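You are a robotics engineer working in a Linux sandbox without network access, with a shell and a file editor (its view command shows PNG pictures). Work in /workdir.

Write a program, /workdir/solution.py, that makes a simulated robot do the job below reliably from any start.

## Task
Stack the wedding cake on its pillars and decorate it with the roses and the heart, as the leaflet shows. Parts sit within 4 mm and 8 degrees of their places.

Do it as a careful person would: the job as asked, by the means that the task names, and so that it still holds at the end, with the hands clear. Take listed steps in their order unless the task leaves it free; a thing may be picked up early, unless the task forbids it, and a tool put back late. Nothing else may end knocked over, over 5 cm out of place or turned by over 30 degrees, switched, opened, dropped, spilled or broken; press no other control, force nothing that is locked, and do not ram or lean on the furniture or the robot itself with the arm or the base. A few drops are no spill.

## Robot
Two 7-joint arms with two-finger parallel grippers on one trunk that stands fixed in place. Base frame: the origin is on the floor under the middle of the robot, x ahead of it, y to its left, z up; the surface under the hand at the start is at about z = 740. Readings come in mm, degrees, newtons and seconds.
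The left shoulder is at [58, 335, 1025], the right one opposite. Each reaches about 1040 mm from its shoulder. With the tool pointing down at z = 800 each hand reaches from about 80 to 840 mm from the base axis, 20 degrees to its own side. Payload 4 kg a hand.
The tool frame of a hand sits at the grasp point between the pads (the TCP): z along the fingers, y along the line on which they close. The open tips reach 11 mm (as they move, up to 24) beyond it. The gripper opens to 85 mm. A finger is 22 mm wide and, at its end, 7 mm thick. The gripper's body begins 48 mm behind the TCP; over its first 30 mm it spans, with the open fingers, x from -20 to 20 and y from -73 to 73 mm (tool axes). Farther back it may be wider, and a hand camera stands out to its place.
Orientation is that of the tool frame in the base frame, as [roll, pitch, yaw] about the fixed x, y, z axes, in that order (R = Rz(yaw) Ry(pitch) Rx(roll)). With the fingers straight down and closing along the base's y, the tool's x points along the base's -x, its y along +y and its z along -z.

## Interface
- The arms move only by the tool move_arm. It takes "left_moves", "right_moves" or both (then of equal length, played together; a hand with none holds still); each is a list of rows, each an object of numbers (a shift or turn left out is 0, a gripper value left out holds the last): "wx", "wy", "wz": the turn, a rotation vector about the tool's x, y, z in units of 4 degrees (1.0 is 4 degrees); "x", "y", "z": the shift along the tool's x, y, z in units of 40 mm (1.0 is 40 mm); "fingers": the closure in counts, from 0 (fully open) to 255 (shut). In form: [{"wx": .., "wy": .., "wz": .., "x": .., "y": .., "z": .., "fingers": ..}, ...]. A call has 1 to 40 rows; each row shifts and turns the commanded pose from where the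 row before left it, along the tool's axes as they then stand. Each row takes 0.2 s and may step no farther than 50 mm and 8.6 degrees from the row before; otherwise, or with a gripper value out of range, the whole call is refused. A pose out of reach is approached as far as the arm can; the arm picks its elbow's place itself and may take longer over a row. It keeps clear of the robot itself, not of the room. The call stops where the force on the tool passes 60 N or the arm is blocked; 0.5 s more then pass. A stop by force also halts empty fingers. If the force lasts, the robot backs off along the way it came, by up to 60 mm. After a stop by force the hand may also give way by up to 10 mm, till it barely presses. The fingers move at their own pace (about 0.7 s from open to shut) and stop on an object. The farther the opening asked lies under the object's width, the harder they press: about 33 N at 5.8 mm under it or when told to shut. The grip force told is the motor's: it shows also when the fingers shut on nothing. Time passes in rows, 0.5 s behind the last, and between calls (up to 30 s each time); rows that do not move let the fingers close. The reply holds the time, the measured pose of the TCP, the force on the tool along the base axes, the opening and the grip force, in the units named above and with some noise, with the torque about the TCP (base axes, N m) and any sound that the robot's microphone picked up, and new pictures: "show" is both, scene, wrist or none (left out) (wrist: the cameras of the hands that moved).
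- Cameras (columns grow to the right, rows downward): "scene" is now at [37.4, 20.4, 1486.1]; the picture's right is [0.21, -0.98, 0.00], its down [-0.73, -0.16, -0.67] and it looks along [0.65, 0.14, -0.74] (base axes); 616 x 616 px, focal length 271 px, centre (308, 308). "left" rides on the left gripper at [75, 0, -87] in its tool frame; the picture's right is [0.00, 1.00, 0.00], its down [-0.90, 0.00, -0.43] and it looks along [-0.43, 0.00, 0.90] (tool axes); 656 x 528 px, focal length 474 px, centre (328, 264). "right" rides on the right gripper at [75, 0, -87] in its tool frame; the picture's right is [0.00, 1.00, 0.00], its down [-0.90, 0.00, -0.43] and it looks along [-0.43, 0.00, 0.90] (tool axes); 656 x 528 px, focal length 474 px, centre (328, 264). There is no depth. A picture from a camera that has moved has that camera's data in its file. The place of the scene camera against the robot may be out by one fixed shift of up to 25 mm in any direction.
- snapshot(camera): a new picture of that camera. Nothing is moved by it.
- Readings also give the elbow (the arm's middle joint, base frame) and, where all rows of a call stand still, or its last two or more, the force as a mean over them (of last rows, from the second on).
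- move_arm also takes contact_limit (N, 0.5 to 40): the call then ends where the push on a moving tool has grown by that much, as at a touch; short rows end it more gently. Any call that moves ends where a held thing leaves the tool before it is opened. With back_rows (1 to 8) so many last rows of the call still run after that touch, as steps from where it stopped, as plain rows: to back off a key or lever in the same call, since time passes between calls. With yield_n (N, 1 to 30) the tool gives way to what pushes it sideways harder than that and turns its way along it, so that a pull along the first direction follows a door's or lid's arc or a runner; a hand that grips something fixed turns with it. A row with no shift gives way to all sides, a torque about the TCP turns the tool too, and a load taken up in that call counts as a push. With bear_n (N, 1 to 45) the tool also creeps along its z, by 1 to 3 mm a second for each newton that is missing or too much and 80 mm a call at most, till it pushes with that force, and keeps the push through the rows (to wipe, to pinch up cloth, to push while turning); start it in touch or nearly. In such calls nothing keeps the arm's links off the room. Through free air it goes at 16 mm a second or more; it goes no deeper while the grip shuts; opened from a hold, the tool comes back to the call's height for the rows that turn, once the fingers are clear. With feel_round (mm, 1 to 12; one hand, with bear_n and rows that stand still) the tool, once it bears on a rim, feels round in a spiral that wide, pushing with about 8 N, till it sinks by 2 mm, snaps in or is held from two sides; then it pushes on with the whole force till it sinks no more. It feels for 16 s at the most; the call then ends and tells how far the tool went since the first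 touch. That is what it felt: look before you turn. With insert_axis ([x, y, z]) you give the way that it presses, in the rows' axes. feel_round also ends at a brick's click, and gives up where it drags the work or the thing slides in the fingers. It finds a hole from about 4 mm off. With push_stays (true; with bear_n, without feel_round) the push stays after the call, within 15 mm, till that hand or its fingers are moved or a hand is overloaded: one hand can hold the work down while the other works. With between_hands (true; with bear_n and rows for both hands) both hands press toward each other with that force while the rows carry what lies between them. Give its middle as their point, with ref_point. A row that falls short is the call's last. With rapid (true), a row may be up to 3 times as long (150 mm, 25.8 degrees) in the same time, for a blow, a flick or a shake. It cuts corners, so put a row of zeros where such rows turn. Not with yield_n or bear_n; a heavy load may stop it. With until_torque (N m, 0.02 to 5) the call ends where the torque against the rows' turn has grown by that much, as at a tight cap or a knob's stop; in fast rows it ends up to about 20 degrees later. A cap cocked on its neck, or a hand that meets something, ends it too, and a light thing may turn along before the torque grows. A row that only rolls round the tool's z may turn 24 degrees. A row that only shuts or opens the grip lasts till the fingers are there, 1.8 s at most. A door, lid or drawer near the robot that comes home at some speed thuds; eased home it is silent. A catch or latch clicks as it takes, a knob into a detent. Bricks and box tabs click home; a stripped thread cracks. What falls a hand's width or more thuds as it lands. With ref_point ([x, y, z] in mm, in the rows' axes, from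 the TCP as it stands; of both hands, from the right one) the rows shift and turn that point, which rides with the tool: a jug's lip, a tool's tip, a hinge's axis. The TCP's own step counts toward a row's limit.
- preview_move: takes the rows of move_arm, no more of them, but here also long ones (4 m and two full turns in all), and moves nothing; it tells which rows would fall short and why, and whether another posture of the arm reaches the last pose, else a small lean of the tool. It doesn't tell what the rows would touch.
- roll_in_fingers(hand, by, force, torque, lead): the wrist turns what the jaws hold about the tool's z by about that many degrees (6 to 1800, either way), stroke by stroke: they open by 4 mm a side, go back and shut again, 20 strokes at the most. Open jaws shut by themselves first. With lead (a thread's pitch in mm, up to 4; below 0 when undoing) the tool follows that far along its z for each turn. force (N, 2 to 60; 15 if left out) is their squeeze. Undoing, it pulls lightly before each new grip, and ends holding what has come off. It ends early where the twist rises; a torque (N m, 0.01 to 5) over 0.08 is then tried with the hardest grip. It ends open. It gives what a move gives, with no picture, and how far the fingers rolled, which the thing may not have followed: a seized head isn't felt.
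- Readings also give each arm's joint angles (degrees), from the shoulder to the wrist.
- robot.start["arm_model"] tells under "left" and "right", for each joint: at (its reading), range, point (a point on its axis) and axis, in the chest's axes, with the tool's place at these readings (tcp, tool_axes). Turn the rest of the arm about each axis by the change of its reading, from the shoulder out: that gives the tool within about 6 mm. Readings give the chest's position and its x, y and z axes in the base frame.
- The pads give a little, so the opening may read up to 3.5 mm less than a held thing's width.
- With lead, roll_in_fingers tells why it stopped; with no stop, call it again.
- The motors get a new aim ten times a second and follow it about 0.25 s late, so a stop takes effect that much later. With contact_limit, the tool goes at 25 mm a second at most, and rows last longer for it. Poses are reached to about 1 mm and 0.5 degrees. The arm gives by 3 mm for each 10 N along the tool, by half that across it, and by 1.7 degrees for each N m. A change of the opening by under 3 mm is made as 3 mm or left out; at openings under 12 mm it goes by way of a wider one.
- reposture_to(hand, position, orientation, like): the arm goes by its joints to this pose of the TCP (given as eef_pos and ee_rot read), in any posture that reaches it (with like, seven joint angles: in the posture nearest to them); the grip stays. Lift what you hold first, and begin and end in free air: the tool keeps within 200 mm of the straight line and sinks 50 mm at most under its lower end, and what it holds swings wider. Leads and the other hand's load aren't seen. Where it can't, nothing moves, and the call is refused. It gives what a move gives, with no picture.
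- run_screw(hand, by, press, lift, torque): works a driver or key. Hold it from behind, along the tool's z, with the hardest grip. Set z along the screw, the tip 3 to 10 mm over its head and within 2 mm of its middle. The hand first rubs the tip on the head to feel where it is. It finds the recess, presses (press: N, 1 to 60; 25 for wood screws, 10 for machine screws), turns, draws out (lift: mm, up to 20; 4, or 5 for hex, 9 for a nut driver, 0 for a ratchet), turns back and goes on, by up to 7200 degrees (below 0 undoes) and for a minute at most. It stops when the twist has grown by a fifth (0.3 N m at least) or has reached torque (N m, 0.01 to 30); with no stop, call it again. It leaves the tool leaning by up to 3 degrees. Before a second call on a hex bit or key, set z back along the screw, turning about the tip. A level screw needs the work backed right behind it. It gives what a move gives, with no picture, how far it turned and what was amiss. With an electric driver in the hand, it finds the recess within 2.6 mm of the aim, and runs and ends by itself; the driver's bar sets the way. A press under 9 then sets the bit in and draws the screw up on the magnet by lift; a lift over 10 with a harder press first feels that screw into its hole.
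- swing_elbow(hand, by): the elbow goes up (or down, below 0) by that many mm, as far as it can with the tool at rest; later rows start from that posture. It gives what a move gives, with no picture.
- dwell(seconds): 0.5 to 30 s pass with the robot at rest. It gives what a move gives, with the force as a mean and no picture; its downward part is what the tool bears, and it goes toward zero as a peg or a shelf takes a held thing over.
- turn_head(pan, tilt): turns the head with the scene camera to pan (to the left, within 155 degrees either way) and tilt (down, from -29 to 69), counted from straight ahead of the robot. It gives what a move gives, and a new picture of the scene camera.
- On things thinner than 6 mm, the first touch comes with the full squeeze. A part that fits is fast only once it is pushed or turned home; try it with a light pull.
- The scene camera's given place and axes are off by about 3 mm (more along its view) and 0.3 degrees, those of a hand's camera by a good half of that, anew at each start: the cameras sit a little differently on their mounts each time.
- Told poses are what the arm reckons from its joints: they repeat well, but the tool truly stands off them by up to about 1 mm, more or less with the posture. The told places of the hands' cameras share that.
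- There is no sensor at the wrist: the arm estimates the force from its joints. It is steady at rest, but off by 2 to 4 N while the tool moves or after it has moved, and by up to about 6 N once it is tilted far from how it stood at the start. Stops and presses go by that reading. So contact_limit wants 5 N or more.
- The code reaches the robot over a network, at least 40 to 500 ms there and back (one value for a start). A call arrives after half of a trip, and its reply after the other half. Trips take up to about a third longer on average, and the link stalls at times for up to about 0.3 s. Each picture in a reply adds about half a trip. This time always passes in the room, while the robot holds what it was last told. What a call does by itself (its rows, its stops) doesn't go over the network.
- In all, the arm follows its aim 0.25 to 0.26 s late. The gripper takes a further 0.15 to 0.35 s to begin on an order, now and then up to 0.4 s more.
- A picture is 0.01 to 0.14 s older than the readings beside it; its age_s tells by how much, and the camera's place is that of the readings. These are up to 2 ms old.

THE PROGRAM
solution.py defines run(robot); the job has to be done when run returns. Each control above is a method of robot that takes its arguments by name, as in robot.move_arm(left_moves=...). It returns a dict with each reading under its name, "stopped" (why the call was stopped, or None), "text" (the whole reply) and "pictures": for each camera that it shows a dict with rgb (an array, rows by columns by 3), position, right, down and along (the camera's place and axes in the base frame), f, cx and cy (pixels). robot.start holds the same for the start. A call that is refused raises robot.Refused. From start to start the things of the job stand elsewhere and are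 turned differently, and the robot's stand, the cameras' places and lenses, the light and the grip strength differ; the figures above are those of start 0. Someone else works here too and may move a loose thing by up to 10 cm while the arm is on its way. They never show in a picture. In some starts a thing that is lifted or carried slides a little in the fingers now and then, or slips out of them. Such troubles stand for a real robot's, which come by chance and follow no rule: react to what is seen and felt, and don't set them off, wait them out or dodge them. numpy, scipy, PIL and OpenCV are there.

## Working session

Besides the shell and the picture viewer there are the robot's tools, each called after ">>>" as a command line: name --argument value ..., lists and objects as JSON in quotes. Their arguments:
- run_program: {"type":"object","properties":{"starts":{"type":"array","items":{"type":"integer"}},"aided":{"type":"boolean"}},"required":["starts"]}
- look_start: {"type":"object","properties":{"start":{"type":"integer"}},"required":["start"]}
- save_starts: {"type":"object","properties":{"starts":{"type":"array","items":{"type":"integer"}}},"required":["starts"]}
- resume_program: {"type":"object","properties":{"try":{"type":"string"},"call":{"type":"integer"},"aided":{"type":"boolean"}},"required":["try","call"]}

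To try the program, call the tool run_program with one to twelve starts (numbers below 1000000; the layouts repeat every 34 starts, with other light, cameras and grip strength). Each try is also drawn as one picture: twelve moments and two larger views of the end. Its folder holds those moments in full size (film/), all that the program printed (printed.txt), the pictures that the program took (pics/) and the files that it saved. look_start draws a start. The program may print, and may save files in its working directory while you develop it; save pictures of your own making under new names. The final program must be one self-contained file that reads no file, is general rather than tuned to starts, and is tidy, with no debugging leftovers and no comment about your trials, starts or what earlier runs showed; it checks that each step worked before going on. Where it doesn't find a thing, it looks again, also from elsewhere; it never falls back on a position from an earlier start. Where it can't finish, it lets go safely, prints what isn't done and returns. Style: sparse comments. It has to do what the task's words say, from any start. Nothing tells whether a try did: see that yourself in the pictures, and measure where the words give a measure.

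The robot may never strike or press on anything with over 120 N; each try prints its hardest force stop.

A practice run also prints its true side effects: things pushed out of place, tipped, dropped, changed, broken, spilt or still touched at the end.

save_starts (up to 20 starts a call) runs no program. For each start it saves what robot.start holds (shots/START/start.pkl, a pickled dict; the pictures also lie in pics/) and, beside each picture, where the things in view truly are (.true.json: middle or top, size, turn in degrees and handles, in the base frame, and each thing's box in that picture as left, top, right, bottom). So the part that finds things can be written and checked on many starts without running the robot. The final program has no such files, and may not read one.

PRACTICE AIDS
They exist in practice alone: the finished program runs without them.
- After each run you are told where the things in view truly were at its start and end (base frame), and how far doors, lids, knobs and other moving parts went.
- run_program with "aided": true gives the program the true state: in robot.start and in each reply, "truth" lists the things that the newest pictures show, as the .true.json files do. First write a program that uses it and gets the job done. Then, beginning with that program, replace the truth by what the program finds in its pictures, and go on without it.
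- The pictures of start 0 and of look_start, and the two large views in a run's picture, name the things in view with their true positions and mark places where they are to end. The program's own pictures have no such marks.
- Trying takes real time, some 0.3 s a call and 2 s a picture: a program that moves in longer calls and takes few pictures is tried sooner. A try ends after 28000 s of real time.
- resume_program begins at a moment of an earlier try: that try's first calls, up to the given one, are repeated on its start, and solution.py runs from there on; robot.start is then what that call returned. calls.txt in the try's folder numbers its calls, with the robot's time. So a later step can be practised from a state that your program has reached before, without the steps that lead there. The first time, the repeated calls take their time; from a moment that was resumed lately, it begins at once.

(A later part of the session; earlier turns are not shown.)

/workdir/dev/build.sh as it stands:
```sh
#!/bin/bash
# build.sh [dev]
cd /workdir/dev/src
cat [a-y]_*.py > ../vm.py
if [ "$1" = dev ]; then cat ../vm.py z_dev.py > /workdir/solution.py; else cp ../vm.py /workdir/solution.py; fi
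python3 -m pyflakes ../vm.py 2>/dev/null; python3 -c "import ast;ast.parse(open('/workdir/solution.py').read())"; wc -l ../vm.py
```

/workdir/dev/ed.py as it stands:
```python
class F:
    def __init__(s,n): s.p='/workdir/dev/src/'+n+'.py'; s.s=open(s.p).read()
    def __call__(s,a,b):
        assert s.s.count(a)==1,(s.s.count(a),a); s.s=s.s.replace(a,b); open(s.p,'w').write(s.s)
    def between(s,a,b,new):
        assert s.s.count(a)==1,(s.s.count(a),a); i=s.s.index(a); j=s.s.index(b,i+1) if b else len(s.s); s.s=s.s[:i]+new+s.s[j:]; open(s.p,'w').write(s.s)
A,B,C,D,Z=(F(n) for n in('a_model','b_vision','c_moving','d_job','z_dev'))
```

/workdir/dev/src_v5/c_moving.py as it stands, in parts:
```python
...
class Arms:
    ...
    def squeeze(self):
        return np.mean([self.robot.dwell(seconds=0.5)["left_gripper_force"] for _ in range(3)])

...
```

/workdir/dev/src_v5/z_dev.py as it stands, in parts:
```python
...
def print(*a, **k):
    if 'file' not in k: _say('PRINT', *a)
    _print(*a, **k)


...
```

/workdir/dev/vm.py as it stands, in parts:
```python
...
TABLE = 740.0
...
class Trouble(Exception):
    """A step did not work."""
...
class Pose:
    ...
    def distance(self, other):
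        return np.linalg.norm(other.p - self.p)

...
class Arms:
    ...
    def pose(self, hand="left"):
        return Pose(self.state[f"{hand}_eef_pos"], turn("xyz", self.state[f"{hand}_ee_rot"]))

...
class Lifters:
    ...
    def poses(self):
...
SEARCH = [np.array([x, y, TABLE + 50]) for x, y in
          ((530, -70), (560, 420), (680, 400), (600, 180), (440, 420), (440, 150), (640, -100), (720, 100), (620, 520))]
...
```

```bash
cd /workdir/dev; python3 - <<'E'
from ed import *
C('''    def send(self, paths''','''    def squeeze(self):
        return self.state["left_gripper_force"]

    def send(self, paths''')
D("        if slid < -18:","        if slid < -18 and self.arms.squeeze() < 1.5:")
D('''        for spot in SEARCH if stand.level == TABLE else []:
''','''        last_seen = stand.place
        for spot in SEARCH if stand.level == TABLE else []:
''')
D('''        raise Trouble(f"the {stand.name} is not to be seen")''','''        stand.place = last_seen
        raise Trouble(f"the {stand.name} is not to be seen")''')
D('''                options.append((min(room, 90) / 10 - np.linalg.norm(spot - self.arms.pose().p) / 300, (trial, poses[0])))''',
'''                options.append((min(room, 90) / 10 - self.arms.pose().distance(poses[0]) / 300, (trial, poses[0])))''')
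E
./build.sh; python3 - <<'E'
import ast,re,collections
s=open('/workdir/dev/vm.py').read(); t=ast.parse(s)
names=collections.Counter(re.findall(r'[A-Za-z_]\w*',s))
for n in ast.walk(t):
    if isinstance(n,(ast.FunctionDef,ast.ClassDef)) and names[n.name]<2: print('unused def',n.name)
    if isinstance(n,ast.Name) and isinstance(n.ctx,ast.Store) and names[n.id]<2: print('unused name',n.id)
    if isinstance(n,ast.Attribute) and isinstance(n.ctx,ast.Store) and len(re.findall(r'\.'+n.attr+r'\b',s))<2: print('unused attr',n.attr)
    if isinstance(n,ast.alias) and names[(n.asname or n.name)]<2: print('unused import',n.name)
    if isinstance(n,ast.FunctionDef):
        body=[m.id for m in ast.walk(n) if isinstance(m,ast.Name) and isinstance(m.ctx,ast.Load)]
        for a in [a.arg for a in n.args.args]+[m.id for m in ast.walk(n) if isinstance(m,ast.Name) and isinstance(m.ctx,ast.Store)]:
            if a not in body and a not in('self','_'): print('unused in',n.name,a)
E
grep -n "#" vm.py
```

```text
1500 ../vm.py
unused def run
unused def __matmul__
27:# Geometry
107:# The hand
164:# The kit
331:# Seeing
627:# A fallen part. A trial is a row of x, y and z of its middle, the heading of its top, and its tilt.
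734:# Moving
885:# The job
891:# Columns that stand for the kit to the left of the work.
957:    # Getting about
1005:    # Looking
1071:    # Roses, pillars and the heart
1179:    # A part that has left the fingers
1268:    # The tiers
1471:    # The end
```

```bash
cd /workdir/dev; rm -rf src_v5; cp -r src src_v5; ./build.sh dev
```

```text
1500 ../vm.py
```

>>> run_program --starts '[75,76,77,78,79,80,81,82]' --aided true

```text
start 75: the program ran to its end; ended at 695 s after 514 calls; force stops 0; side effects: none; picture: runs/041_start75/film.png
truly, at the start (base frame, mm): bottom cake tier middle [656.0, 178.0, 781.0], turned -85.0 degrees; middle cake tier middle [568.0, 445.0, 773.0], turned -107.0 degrees; small cake tier middle [719.0, 429.0, 769.0], turned -92.0 degrees; long pillar middle [701.0, -37.0, 802.0], turned -99.0 degrees; short pillar middle [649.0, -29.0, 796.0], turned -99.0 degrees; sugar rose middle [546.0, -13.0, 781.0], turned -99.0 degrees; long pillar middle [693.0, -86.0, 802.0], turned -99.0 degrees; short pillar middle [642.0, -78.0, 796.0], turned -99.0 degrees; sugar rose middle [539.0, -63.0, 781.0], turned -99.0 degrees; long pillar middle [685.0, -136.0, 802.0], turned -99.0 degrees; short pillar middle [634.0, -128.0, 796.0], turned -99.0 degrees; sugar rose middle [531.0, -112.0, 781.0], turned -99.0 degrees; long pillar middle [678.0, -185.0, 802.0], turned -99.0 degrees; short pillar middle [626.0, -177.0, 796.0], turned -99.0 degrees; sugar rose middle [524.0, -161.0, 781.0], turned -99.0 degrees; large sugar rose middle [594.0, -46.0, 783.0], turned -99.0 degrees
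truly, at the end (base frame, mm): bottom cake tier middle [656.0, 178.0, 781.0], turned -85.0 degrees; middle cake tier middle [655.0, 177.0, 920.0], turned -85.0 degrees; small cake tier middle [655.0, 177.0, 1027.0], turned -87.0 degrees; sugar rose middle [662.0, 108.0, 821.0], turned -74.0 degrees; long pillar middle [624.0, 139.0, 842.0], turned -83.0 degrees; short pillar middle [633.0, 196.0, 967.0], turned -117.0 degrees; sugar rose middle [650.0, 247.0, 821.0], turned -57.0 degrees; long pillar middle [618.0, 210.0, 842.0], turned -88.0 degrees; short pillar middle [635.0, 155.0, 967.0], turned -85.0 degrees; sugar rose middle [587.0, 172.0, 821.0], turned -69.0 degrees; heart topper middle [655.0, 177.0, 1071.0], turned -87.0 degrees; gingerbread fence middle [585.0, 659.0, 774.0], turned -90.0 degrees; striped candy stick middle [535.0, 695.0, 770.0], turned -90.0 degrees; lower tree half middle [630.0, 653.0, 781.0], turned -90.0 degrees; spacer ring middle [580.0, -465.0, 745.0], turned -90.0 degrees; ribbed ring middle [580.0, -375.0, 747.0], turned -90.0 degrees
insert small tier 0,0

start 76: the program ran to its end; ended at 759 s after 517 calls; force stops 0; side effects: none; picture: runs/041_start76/film.png
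truly, at the start (base frame, mm): bottom cake tier middle [589.0, 174.0, 781.0], turned -92.0 degrees; middle cake tier middle [488.0, 408.0, 773.0], turned -72.0 degrees; small cake tier middle [681.0, 369.0, 769.0], turned -103.0 degrees; long pillar middle [591.0, -7.0, 802.0], turned -92.0 degrees; short pillar middle [539.0, -6.0, 796.0], turned -92.0 degrees; sugar rose middle [435.0, -2.0, 781.0], turned -92.0 degrees; long pillar middle [590.0, -57.0, 802.0], turned -92.0 degrees; short pillar middle [538.0, -56.0, 796.0], turned -92.0 degrees; sugar rose middle [434.0, -52.0, 781.0], turned -92.0 degrees; long pillar middle [588.0, -107.0, 802.0], turned -92.0 degrees; short pillar middle [536.0, -106.0, 796.0], turned -92.0 degrees; sugar rose middle [432.0, -102.0, 781.0], turned -92.0 degrees; long pillar middle [586.0, -157.0, 802.0], turned -92.0 degrees; short pillar middle [535.0, -156.0, 796.0], turned -92.0 degrees; sugar rose middle [431.0, -152.0, 781.0], turned -92.0 degrees; large sugar rose middle [486.0, -29.0, 783.0], turned -92.0 degrees
truly, at the end (base frame, mm): bottom cake tier middle [589.0, 174.0, 781.0], turned -92.0 degrees; middle cake tier middle [588.0, 172.0, 920.0], turned -92.0 degrees; small cake tier middle [588.0, 171.0, 1027.0], turned -93.0 degrees; long pillar middle [552.0, 138.0, 842.0], turned -84.0 degrees; sugar rose middle [586.0, 104.0, 821.0], turned -69.0 degrees; long pillar middle [554.0, 210.0, 842.0], turned -91.0 degrees; short pillar middle [569.0, 193.0, 967.0], turned -118.0 degrees; sugar rose middle [590.0, 243.0, 821.0], turned -48.0 degrees; short pillar middle [566.0, 151.0, 967.0], turned -86.0 degrees; sugar rose middle [519.0, 175.0, 821.0], turned -56.0 degrees; heart topper middle [588.0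, 172.0, 1071.0], turned -93.0 degrees; gingerbread fence middle [585.0, 659.0, 774.0], turned -90.0 degrees; striped candy stick middle [535.0, 695.0, 770.0], turned -90.0 degrees; lower tree half middle [630.0, 653.0, 781.0], turned -90.0 degrees; spacer ring middle [580.0, -465.0, 745.0], turned -90.0 degrees; ribbed ring middle [580.0, -375.0, 747.0], turned -90.0 degrees
insert small tier 0,0

start 77: the program ran to its end; ended at 761 s after 514 calls; force stops 0; side effects: none; picture: runs/041_start77/film.png
truly, at the start (base frame, mm): bottom cake tier middle [652.0, 186.0, 781.0], turned -79.0 degrees; middle cake tier middle [589.0, 445.0, 773.0], turned -86.0 degrees; small cake tier middle [738.0, 374.0, 769.0], turned -93.0 degrees; long pillar middle [713.0, -11.0, 802.0], turned -92.0 degrees; short pillar middle [661.0, -10.0, 796.0], turned -92.0 degrees; sugar rose middle [557.0, -7.0, 781.0], turned -92.0 degrees; long pillar middle [712.0, -61.0, 802.0], turned -92.0 degrees; short pillar middle [660.0, -60.0, 796.0], turned -92.0 degrees; sugar rose middle [556.0, -57.0, 781.0], turned -92.0 degrees; long pillar middle [711.0, -111.0, 802.0], turned -92.0 degrees; short pillar middle [659.0, -110.0, 796.0], turned -92.0 degrees; sugar rose middle [555.0, -107.0, 781.0], turned -92.0 degrees; long pillar middle [709.0, -161.0, 802.0], turned -92.0 degrees; short pillar middle [657.0, -160.0, 796.0], turned -92.0 degrees; sugar rose middle [553.0, -157.0, 781.0], turned -92.0 degrees; large sugar rose middle [609.0, -33.0, 783.0], turned -92.0 degrees
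truly, at the end (base frame, mm): bottom cake tier middle [652.0, 186.0, 781.0], turned -79.0 degrees; middle cake tier middle [651.0, 186.0, 920.0], turned -79.0 degrees; small cake tier middle [650.0, 186.0, 1027.0], turned -80.0 degrees; sugar rose middle [665.0, 116.0, 821.0], turned -66.0 degrees; long pillar middle [623.0, 143.0, 842.0], turned -79.0 degrees; short pillar middle [626.0, 202.0, 967.0], turned -111.0 degrees; sugar rose middle [639.0, 254.0, 821.0], turned -50.0 degrees; long pillar middle [610.0, 215.0, 842.0], turned -89.0 degrees; short pillar middle [634.0, 163.0, 967.0], turned -84.0 degrees; sugar rose middle [582.0, 173.0, 821.0], turned -63.0 degrees; heart topper middle [650.0, 186.0, 1071.0], turned -80.0 degrees; gingerbread fence middle [585.0, 659.0, 774.0], turned -90.0 degrees; striped candy stick middle [535.0, 695.0, 770.0], turned -90.0 degrees; lower tree half middle [630.0, 653.0, 781.0], turned -90.0 degrees; spacer ring middle [580.0, -465.0, 745.0], turned -90.0 degrees; ribbed ring middle [580.0, -375.0, 747.0], turned -90.0 degrees
insert small tier 0,0

start 78: the program ran to its end; ended at 842 s after 551 calls; force stops 0; side effects: none; picture: runs/041_start78/film.png
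truly, at the start (base frame, mm): bottom cake tier middle [643.0, 183.0, 781.0], turned -85.0 degrees; middle cake tier middle [576.0, 422.0, 773.0], turned -98.0 degrees; small cake tier middle [719.0, 443.0, 769.0], turned -88.0 degrees; long pillar middle [660.0, -2.0, 802.0], turned -70.0 degrees; short pillar middle [611.0, -20.0, 796.0], turned -70.0 degrees; sugar rose middle [513.0, -57.0, 781.0], turned -70.0 degrees; long pillar middle [677.0, -49.0, 802.0], turned -70.0 degrees; short pillar middle [628.0, -67.0, 796.0], turned -70.0 degrees; sugar rose middle [531.0, -104.0, 781.0], turned -70.0 degrees; long pillar middle [695.0, -96.0, 802.0], turned -70.0 degrees; short pillar middle [646.0, -114.0, 796.0], turned -70.0 degrees; sugar rose middle [548.0, -150.0, 781.0], turned -70.0 degrees; long pillar middle [712.0, -143.0, 802.0], turned -70.0 degrees; short pillar middle [663.0, -161.0, 796.0], turned -70.0 degrees; sugar rose middle [566.0, -197.0, 781.0], turned -70.0 degrees; large sugar rose middle [571.0, -62.0, 783.0], turned -70.0 degrees
truly, at the end (base frame, mm): bottom cake tier middle [643.0, 183.0, 781.0], turned -85.0 degrees; middle cake tier middle [642.0, 183.0, 920.0], turned -85.0 degrees; small cake tier middle [641.0, 183.0, 1027.0], turned -85.0 degrees; sugar rose middle [649.0, 113.0, 821.0], turned -49.0 degrees; long pillar middle [610.0, 143.0, 842.0], turned -95.0 degrees; short pillar middle [619.0, 202.0, 967.0], turned -111.0 degrees; sugar rose middle [637.0, 253.0, 821.0], turned -34.0 degrees; long pillar middle [603.0, 215.0, 842.0], turned -68.0 degrees; short pillar middle [623.0, 161.0, 967.0], turned -82.0 degrees; sugar rose middle [574.0, 176.0, 821.0], turned -53.0 degrees; heart topper middle [641.0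, 184.0, 1071.0], turned -86.0 degrees; gingerbread fence middle [585.0, 659.0, 774.0], turned -90.0 degrees; striped candy stick middle [535.0, 695.0, 770.0], turned -90.0 degrees; lower tree half middle [630.0, 653.0, 781.0], turned -90.0 degrees; spacer ring middle [580.0, -465.0, 745.0], turned -90.0 degrees; ribbed ring middle [580.0, -375.0, 747.0], turned -90.0 degrees
Trying again: the small tier was not carried to its place.
insert small tier 0,0

start 79: the program ran to its end; ended at 784 s after 530 calls; force stops 0; side effects: none; picture: runs/041_start79/film.png
truly, at the start (base frame, mm): bottom cake tier middle [603.0, 185.0, 781.0], turned -77.0 degrees; middle cake tier middle [541.0, 444.0, 773.0], turned -94.0 degrees; small cake tier middle [737.0, 420.0, 769.0], turned -88.0 degrees; long pillar middle [747.0, -50.0, 802.0], turned -103.0 degrees; short pillar middle [696.0, -38.0, 796.0], turned -103.0 degrees; sugar rose middle [595.0, -16.0, 781.0], turned -103.0 degrees; long pillar middle [736.0, -98.0, 802.0], turned -103.0 degrees; short pillar middle [685.0, -87.0, 796.0], turned -103.0 degrees; sugar rose middle [584.0, -64.0, 781.0], turned -103.0 degrees; long pillar middle [725.0, -147.0, 802.0], turned -103.0 degrees; short pillar middle [674.0, -136.0, 796.0], turned -103.0 degrees; sugar rose middle [573.0, -113.0, 781.0], turned -103.0 degrees; long pillar middle [714.0, -196.0, 802.0], turned -103.0 degrees; short pillar middle [663.0, -185.0, 796.0], turned -103.0 degrees; sugar rose middle [562.0, -162.0, 781.0], turned -103.0 degrees; large sugar rose middle [640.0, -51.0, 783.0], turned -103.0 degrees
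truly, at the end (base frame, mm): bottom cake tier middle [603.0, 185.0, 781.0], turned -77.0 degrees; middle cake tier middle [602.0, 184.0, 920.0], turned -77.0 degrees; small cake tier middle [602.0, 184.0, 1027.0], turned -77.0 degrees; sugar rose middle [618.0, 116.0, 821.0], turned -83.0 degrees; long pillar middle [576.0, 142.0, 842.0], turned -80.0 degrees; short pillar middle [577.0, 199.0, 967.0], turned -112.0 degrees; sugar rose middle [586.0, 253.0, 821.0], turned -65.0 degrees; long pillar middle [560.0, 212.0, 842.0], turned -92.0 degrees; short pillar middle [586.0, 159.0, 967.0], turned -85.0 degrees; sugar rose middle [534.0, 169.0, 821.0], turned -79.0 degrees; heart topper middle [602.0, 185.0, 1071.0], turned -77.0 degrees; gingerbread fence middle [585.0, 659.0, 774.0], turned -90.0 degrees; striped candy stick middle [535.0, 695.0, 770.0], turned -90.0 degrees; lower tree half middle [630.0, 653.0, 781.0], turned -90.0 degrees; spacer ring middle [580.0, -465.0, 745.0], turned -90.0 degrees; ribbed ring middle [580.0, -375.0, 747.0], turned -90.0 degrees
Trying again: the long pillar is not seen in its hole.
insert small tier 0,0

start 80: the program ran to its end; ended at 789 s after 514 calls; force stops 0; side effects: none; picture: runs/041_start80/film.png
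truly, at the start (base frame, mm): bottom cake tier middle [653.0, 181.0, 781.0], turned -85.0 degrees; middle cake tier middle [521.0, 420.0, 773.0], turned -100.0 degrees; small cake tier middle [693.0, 363.0, 769.0], turned -96.0 degrees; long pillar middle [659.0, -59.0, 802.0], turned -114.0 degrees; short pillar middle [612.0, -38.0, 796.0], turned -114.0 degrees; sugar rose middle [517.0, 4.0, 781.0], turned -114.0 degrees; long pillar middle [639.0, -105.0, 802.0], turned -114.0 degrees; short pillar middle [591.0, -84.0, 796.0], turned -114.0 degrees; sugar rose middle [496.0, -41.0, 781.0], turned -114.0 degrees; long pillar middle [619.0, -151.0, 802.0], turned -114.0 degrees; short pillar middle [571.0, -129.0, 796.0], turned -114.0 degrees; sugar rose middle [476.0, -87.0, 781.0], turned -114.0 degrees; long pillar middle [598.0, -196.0, 802.0], turned -114.0 degrees; short pillar middle [551.0, -175.0, 796.0], turned -114.0 degrees; sugar rose middle [456.0, -133.0, 781.0], turned -114.0 degrees; large sugar rose middle [554.0, -40.0, 783.0], turned -114.0 degrees
truly, at the end (base frame, mm): bottom cake tier middle [653.0, 181.0, 781.0], turned -85.0 degrees; middle cake tier middle [653.0, 180.0, 920.0], turned -85.0 degrees; small cake tier middle [654.0, 180.0, 1027.0], turned -86.0 degrees; sugar rose middle [582.0, 175.0, 821.0], turned -94.0 degrees; sugar rose middle [647.0, 250.0, 821.0], turned -124.0 degrees; long pillar middle [620.0, 141.0, 842.0], turned -83.0 degrees; short pillar middle [631.0, 199.0, 967.0], turned -116.0 degrees; sugar rose middle [658.0, 111.0, 821.0], turned -138.0 degrees; long pillar middle [614.0, 213.0, 842.0], turned -94.0 degrees; short pillar middle [634.0, 157.0, 967.0], turned -84.0 degrees; heart topper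 middle [654.0, 180.0, 1071.0], turned -87.0 degrees; gingerbread fence middle [585.0, 659.0, 774.0], turned -90.0 degrees; striped candy stick middle [535.0, 695.0, 770.0], turned -90.0 degrees; lower tree half middle [630.0, 653.0, 781.0], turned -90.0 degrees; spacer ring middle [580.0, -465.0, 745.0], turned -90.0 degrees; ribbed ring middle [580.0, -375.0, 747.0], turned -90.0 degrees
insert small tier 0,0

start 81: the program ran to its end; ended at 806 s after 517 calls; force stops 0; side effects: none; picture: runs/041_start81/film.png
truly, at the start (base frame, mm): bottom cake tier middle [587.0, 195.0, 781.0], turned -95.0 degrees; middle cake tier middle [540.0, 442.0, 773.0], turned -77.0 degrees; small cake tier middle [708.0, 384.0, 769.0], turned -105.0 degrees; long pillar middle [648.0, -13.0, 802.0], turned -71.0 degrees; short pillar middle [599.0, -30.0, 796.0], turned -71.0 degrees; sugar rose middle [501.0, -65.0, 781.0], turned -71.0 degrees; long pillar middle [665.0, -60.0, 802.0], turned -71.0 degrees; short pillar middle [616.0, -77.0, 796.0], turned -71.0 degrees; sugar rose middle [518.0, -112.0, 781.0], turned -71.0 degrees; long pillar middle [682.0, -107.0, 802.0], turned -71.0 degrees; short pillar middle [633.0, -125.0, 796.0], turned -71.0 degrees; sugar rose middle [534.0, -159.0, 781.0], turned -71.0 degrees; long pillar middle [698.0, -154.0, 802.0], turned -71.0 degrees; short pillar middle [649.0, -172.0, 796.0], turned -71.0 degrees; sugar rose middle [551.0, -206.0, 781.0], turned -71.0 degrees; large sugar rose middle [559.0, -71.0, 783.0], turned -71.0 degrees
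truly, at the end (base frame, mm): bottom cake tier middle [587.0, 195.0, 781.0], turned -95.0 degrees; middle cake tier middle [587.0, 196.0, 920.0], turned -95.0 degrees; small cake tier middle [587.0, 197.0, 1027.0], turned -96.0 degrees; sugar rose middle [582.0, 125.0, 821.0], turned -49.0 degrees; long pillar middle [548.0, 163.0, 842.0], turned -95.0 degrees; short pillar middle [569.0, 218.0, 967.0], turned -108.0 degrees; long pillar middle [554.0, 235.0, 842.0], turned -72.0 degrees; short pillar middle [564.0, 178.0, 967.0], turned -79.0 degrees; sugar rose middle [518.0, 202.0, 821.0], turned -52.0 degrees; heart topper middle [586.0, 197.0, 1071.0], turned -96.0 degrees; gingerbread fence middle [585.0, 659.0, 774.0], turned -90.0 degrees; striped candy stick middle [535.0, 695.0, 770.0], turned -90.0 degrees; lower tree half middle [630.0, 653.0, 781.0], turned -90.0 degrees; spacer ring middle [580.0, -465.0, 745.0], turned -90.0 degrees; ribbed ring middle [580.0, -375.0, 747.0], turned -90.0 degrees; pointed tree half middle [675.0, 653.0, 790.0], turned -90.0 degrees
insert small tier 0,0

start 82: the program ran to its end; ended at 691 s after 514 calls; force stops 0; side effects: none; picture: runs/041_start82/film.png
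truly, at the start (base frame, mm): bottom cake tier middle [664.0, 180.0, 781.0], turned -91.0 degrees; middle cake tier middle [585.0, 425.0, 773.0], turned -74.0 degrees; small cake tier middle [740.0, 399.0, 769.0], turned -83.0 degrees; long pillar middle [714.0, -46.0, 802.0], turned -97.0 degrees; short pillar middle [663.0, -40.0, 796.0], turned -97.0 degrees; sugar rose middle [559.0, -28.0, 781.0], turned -97.0 degrees; long pillar middle [708.0, -96.0, 802.0], turned -97.0 degrees; short pillar middle [657.0, -90.0, 796.0], turned -97.0 degrees; sugar rose middle [554.0, -77.0, 781.0], turned -97.0 degrees; long pillar middle [702.0, -146.0, 802.0], turned -97.0 degrees; short pillar middle [651.0, -139.0, 796.0], turned -97.0 degrees; sugar rose middle [548.0, -127.0, 781.0], turned -97.0 degrees; long pillar middle [696.0, -195.0, 802.0], turned -97.0 degrees; short pillar middle [645.0, -189.0, 796.0], turned -97.0 degrees; sugar rose middle [542.0, -177.0, 781.0], turned -97.0 degrees; large sugar rose middle [608.0, -59.0, 783.0], turned -97.0 degrees
truly, at the end (base frame, mm): bottom cake tier middle [664.0, 180.0, 781.0], turned -91.0 degrees; middle cake tier middle [663.0, 179.0, 920.0], turned -92.0 degrees; small cake tier middle [663.0, 179.0, 1027.0], turned -93.0 degrees; sugar rose middle [662.0, 110.0, 821.0], turned -71.0 degrees; long pillar middle [627.0, 145.0, 842.0], turned -96.0 degrees; short pillar middle [643.0, 200.0, 967.0], turned -115.0 degrees; sugar rose middle [665.0, 250.0, 821.0], turned -55.0 degrees; long pillar middle [629.0, 217.0, 842.0], turned -84.0 degrees; short pillar middle [641.0, 160.0, 967.0], turned -86.0 degrees; sugar rose middle [593.0, 181.0, 821.0], turned -66.0 degrees; large sugar rose middle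 [663.0, 180.0, 823.0], turned -77.0 degrees; heart topper middle [663.0, 179.0, 1071.0], turned -92.0 degrees; gingerbread fence middle [585.0, 659.0, 774.0], turned -90.0 degrees; striped candy stick middle [535.0, 695.0, 770.0], turned -90.0 degrees; lower tree half middle [630.0, 653.0, 781.0], turned -90.0 degrees; spacer ring middle [580.0, -465.0, 745.0], turned -90.0 degrees
insert small tier 0,0
```

```bash
cd /workdir; python3 dev/summ.py runs/041_start* 2>&1 | grep -v "TILT\|cpu\|PRINT insert small\|upd middle tier gg\|upd small tier gg" | cut -c1-190 | head -60; echo; awk '/== bring_small/{f=1} f' runs/041_start78/dev.txt | cut -c1-170 | sed -n 5,14p; grep -B8 -A6 "not seen in its hole" runs/041_start79/dev.txt | cut -c1-170
```

```text
# runs/041_start75
    | [c3 t6] mount [-0.9 -1.1  2.2]
   bring_small | [c467 t623]    ribbon 1.3
   bring_small | [c473 t635]    ribbon 1.3
# runs/041_start76
    | [c3 t6] mount [-1.6  0.2 -1.3]
  MOVED c24  small [682.9 366.9 740. ] [682.4 373.6 740. ]
  ERR  | [c24 t29]  upd small tier g [682.4 373.6 740. ] -0.0 err [1.4 4.6 0. ] yaw 13.0
  MOVED c27  small [682.4 373.6 740. ] [682.  367.5 740. ]
   bring_small | [c470 t682]    ribbon 0.3
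   bring_small | [c476 t693]    ribbon -0.2
# runs/041_start77
    | [c3 t6] mount [ 0.1  0.  -2.6]
   bring_small | [c467 t684]    ribbon 0.8
   bring_small | [c473 t695]    ribbon 0.6
# runs/041_start78
    | [c3 t6] mount [ 0.5 -1.5 -0.8]
   insert bottom tier 36,-36 | [c179 t235] REFIT long pillar [ 1.7  0.  -1.6] pitch [ 0.  -0.4  0. ]
   take long pillar | [c203 t272] REFIT long pillar [ 2.1 -0.  -1.2] pitch [ 0.  -0.1  0. ]
   take long pillar | [c230 t314] REFIT long pillar [ 2. -0. -1.] pitch [-0. -0. -0.]
  SLIDE insert bottom tier -36,-36 [ 2.2 -1.  27.5] | [c240 t332]    hand long pillar [ 1.1 -0.6 29.1] tilt 0 yaw -96.0 at [610.0, 143.0, 845.0] w 14.8 21.8
   take long pillar | [c257 t356] REFIT long pillar [ 1.8  0.  -0.9] pitch [ 0.  -0.1 -0. ]
   take short pillar | [c407 t612] REFIT short pillar [ 2.   0.  -0.4] pitch [-0. -0. -0.]
   bring_small | [c469 t708] STOP stopped in row 8 (left hand): the held thing left the tool; the commanded pose is now the measured one F [-2.0, 2.4, 0.6] w 51.6
   bring_small | [c471 t710]    ribbon -29.2
   bring_small | [c471 t710] HOLE SHOWS False
   bring_small | [c477 t722] PRINT Trying again: the small tier was not carried to its place.
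   bring_small | [c504 t762]    ribbon 2.8
   bring_small | [c510 t774]    ribbon 2.8
# runs/041_start79
    | [c3 t6] mount [-0.8 -0.2 -1.5]
   insert bottom tier 36,36 | [c213 t282] PRINT Trying again: the long pillar is not seen in its hole.
   bring_small | [c483 t707]    ribbon 0.8
   bring_small | [c489 t719]    ribbon 1.1
   [c499 t734]  upd small tier gdgd [602.3 183.6 997.9] 13.4 err [ 0.3 -0.4 -0.1] yaw 0.4 tilt 0.3
# runs/041_start80
    | [c3 t6] mount [-0.6  0.7  0.5]
   bring_small | [c467 t712]    ribbon 1.1
   bring_small | [c473 t722]    ribbon 0.8
# runs/041_start81
    | [c3 t7] mount [-0.9 -1.7 -0.3]
  MOVED c24  small [708.3 383.8 740. ] [708.9 390.4 740. ]
  ERR  | [c24 t32]  upd small tier g [708.9 390.4 740. ] -0.0 err [0.9 6.4 0. ] yaw 15.0
  MOVED c27  small [708.9 390.4 740. ] [707.7 383.4 740. ]
   bring_small | [c469 t715]    ribbon 1.3
   bring_small | [c475 t726]    ribbon 1.3
# runs/041_start82
    | [c3 t6] mount [-3.1 -0.1  3.3]
   bring_small | [c467 t622]    ribbon 0.6
   bring_small | [c473 t633]    ribbon 0.3

[c458 t688]  upd small tier gd [716.3 443.1 739.9] 1.9 err [-2.7  0.1 -0.1] yaw -0.1 
[c464 t697]    hand small cake tier [-31.2  -0.7  16.7] tilt 0 yaw -88.0 at [719.0, 443.0, 769.0] w 85.3 0.1
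[c469 t708] STOP stopped in row 8 (left hand): the held thing left the tool; the commanded pose is now the measured one F [-2.0, 2.4, 0.6] w 51.6
[c471 t710]    hand small cake tier [ 1.  -0.4 37.6] tilt 0 yaw -96.0 at [720.0, 445.0, 769.0] w 46.4 3.5
[c471 t710]    ribbon -29.2
[c471 t710] HOLE SHOWS False
[c477 t722] PRINT Trying again: the small tier was not carried to its place.
[c481 t728] == bring_small 
[c484 t732]  upd middle tier gg [639.4 184.1 887. ] 5.0 err [-1.6  1.1  0. ] yaw 0.0 
[c487 t735]  upd small tier gd [716.3 443.9 740. ] -7.3 err [-2.7 -0.1 -0. ] yaw -0.3 
[c199 t260]  upd rack d [ 654.  -106.3  740. ] -12.5 err [-0.1 -0.4] 
[c200 t260]    hand long pillar [ 4.1  0.  26.4] tilt 0 yaw -102.0 at [707.0, -90.0, 904.0] w 14.8 17.9
[c200 t260] == insert bottom tier 36,36
[c203 t265]    hand long pillar [ 4.2  0.2 26.4] tilt 0 yaw -62.0 at [547.0, 194.0, 929.0] w 14.8 17.6
[c203 t265]  upd bottom tier rrrrdd [602.7 184.8 740.1] 13.0 err [-0.3 -0.2  0.1] yaw -0.0 
[c206 t269]    hand long pillar [ 3.8  0.5 26. ] tilt 0 yaw -63.0 at [631.0, 228.0, 895.0] w 14.8 17.3
[c206 t269]  upd bottom tier rrd [602.6 184.6 740. ] 12.8 err [-0.4 -0.4  0. ] yaw -0.2 
[c210 t278]    hand long pillar [ 4.1 -0.3 25.9] tilt 0 yaw -62.0 at [630.0, 227.0, 844.0] w 14.8 17.2
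[c213 t282] PRINT Trying again: the long pillar is not seen in its hole.
[c217 t290] == trace bottom tier 36,36
[c220 t294]  upd bottom tier grrrrrdd [602.7 184.9 740.1] 13.1 err [-0.3 -0.1  0.1] yaw 0.1 
[c229 t301] == take long pillar
[c232 t305]  upd rack ddddd [ 654.2 -106.1  740. ] -12.5 err [ 0.1 -0.2] 
[c235 t308]  upd rack dd [ 654.  -106.3  739.9] -12.5 err [-0.1 -0.4] 
[c242 t320]    hand long pillar [ 4.1 -0.2 26. ] tilt 0 yaw -102.0 at [695.0, -140.0, 904.0] w 14.8 17.0
```

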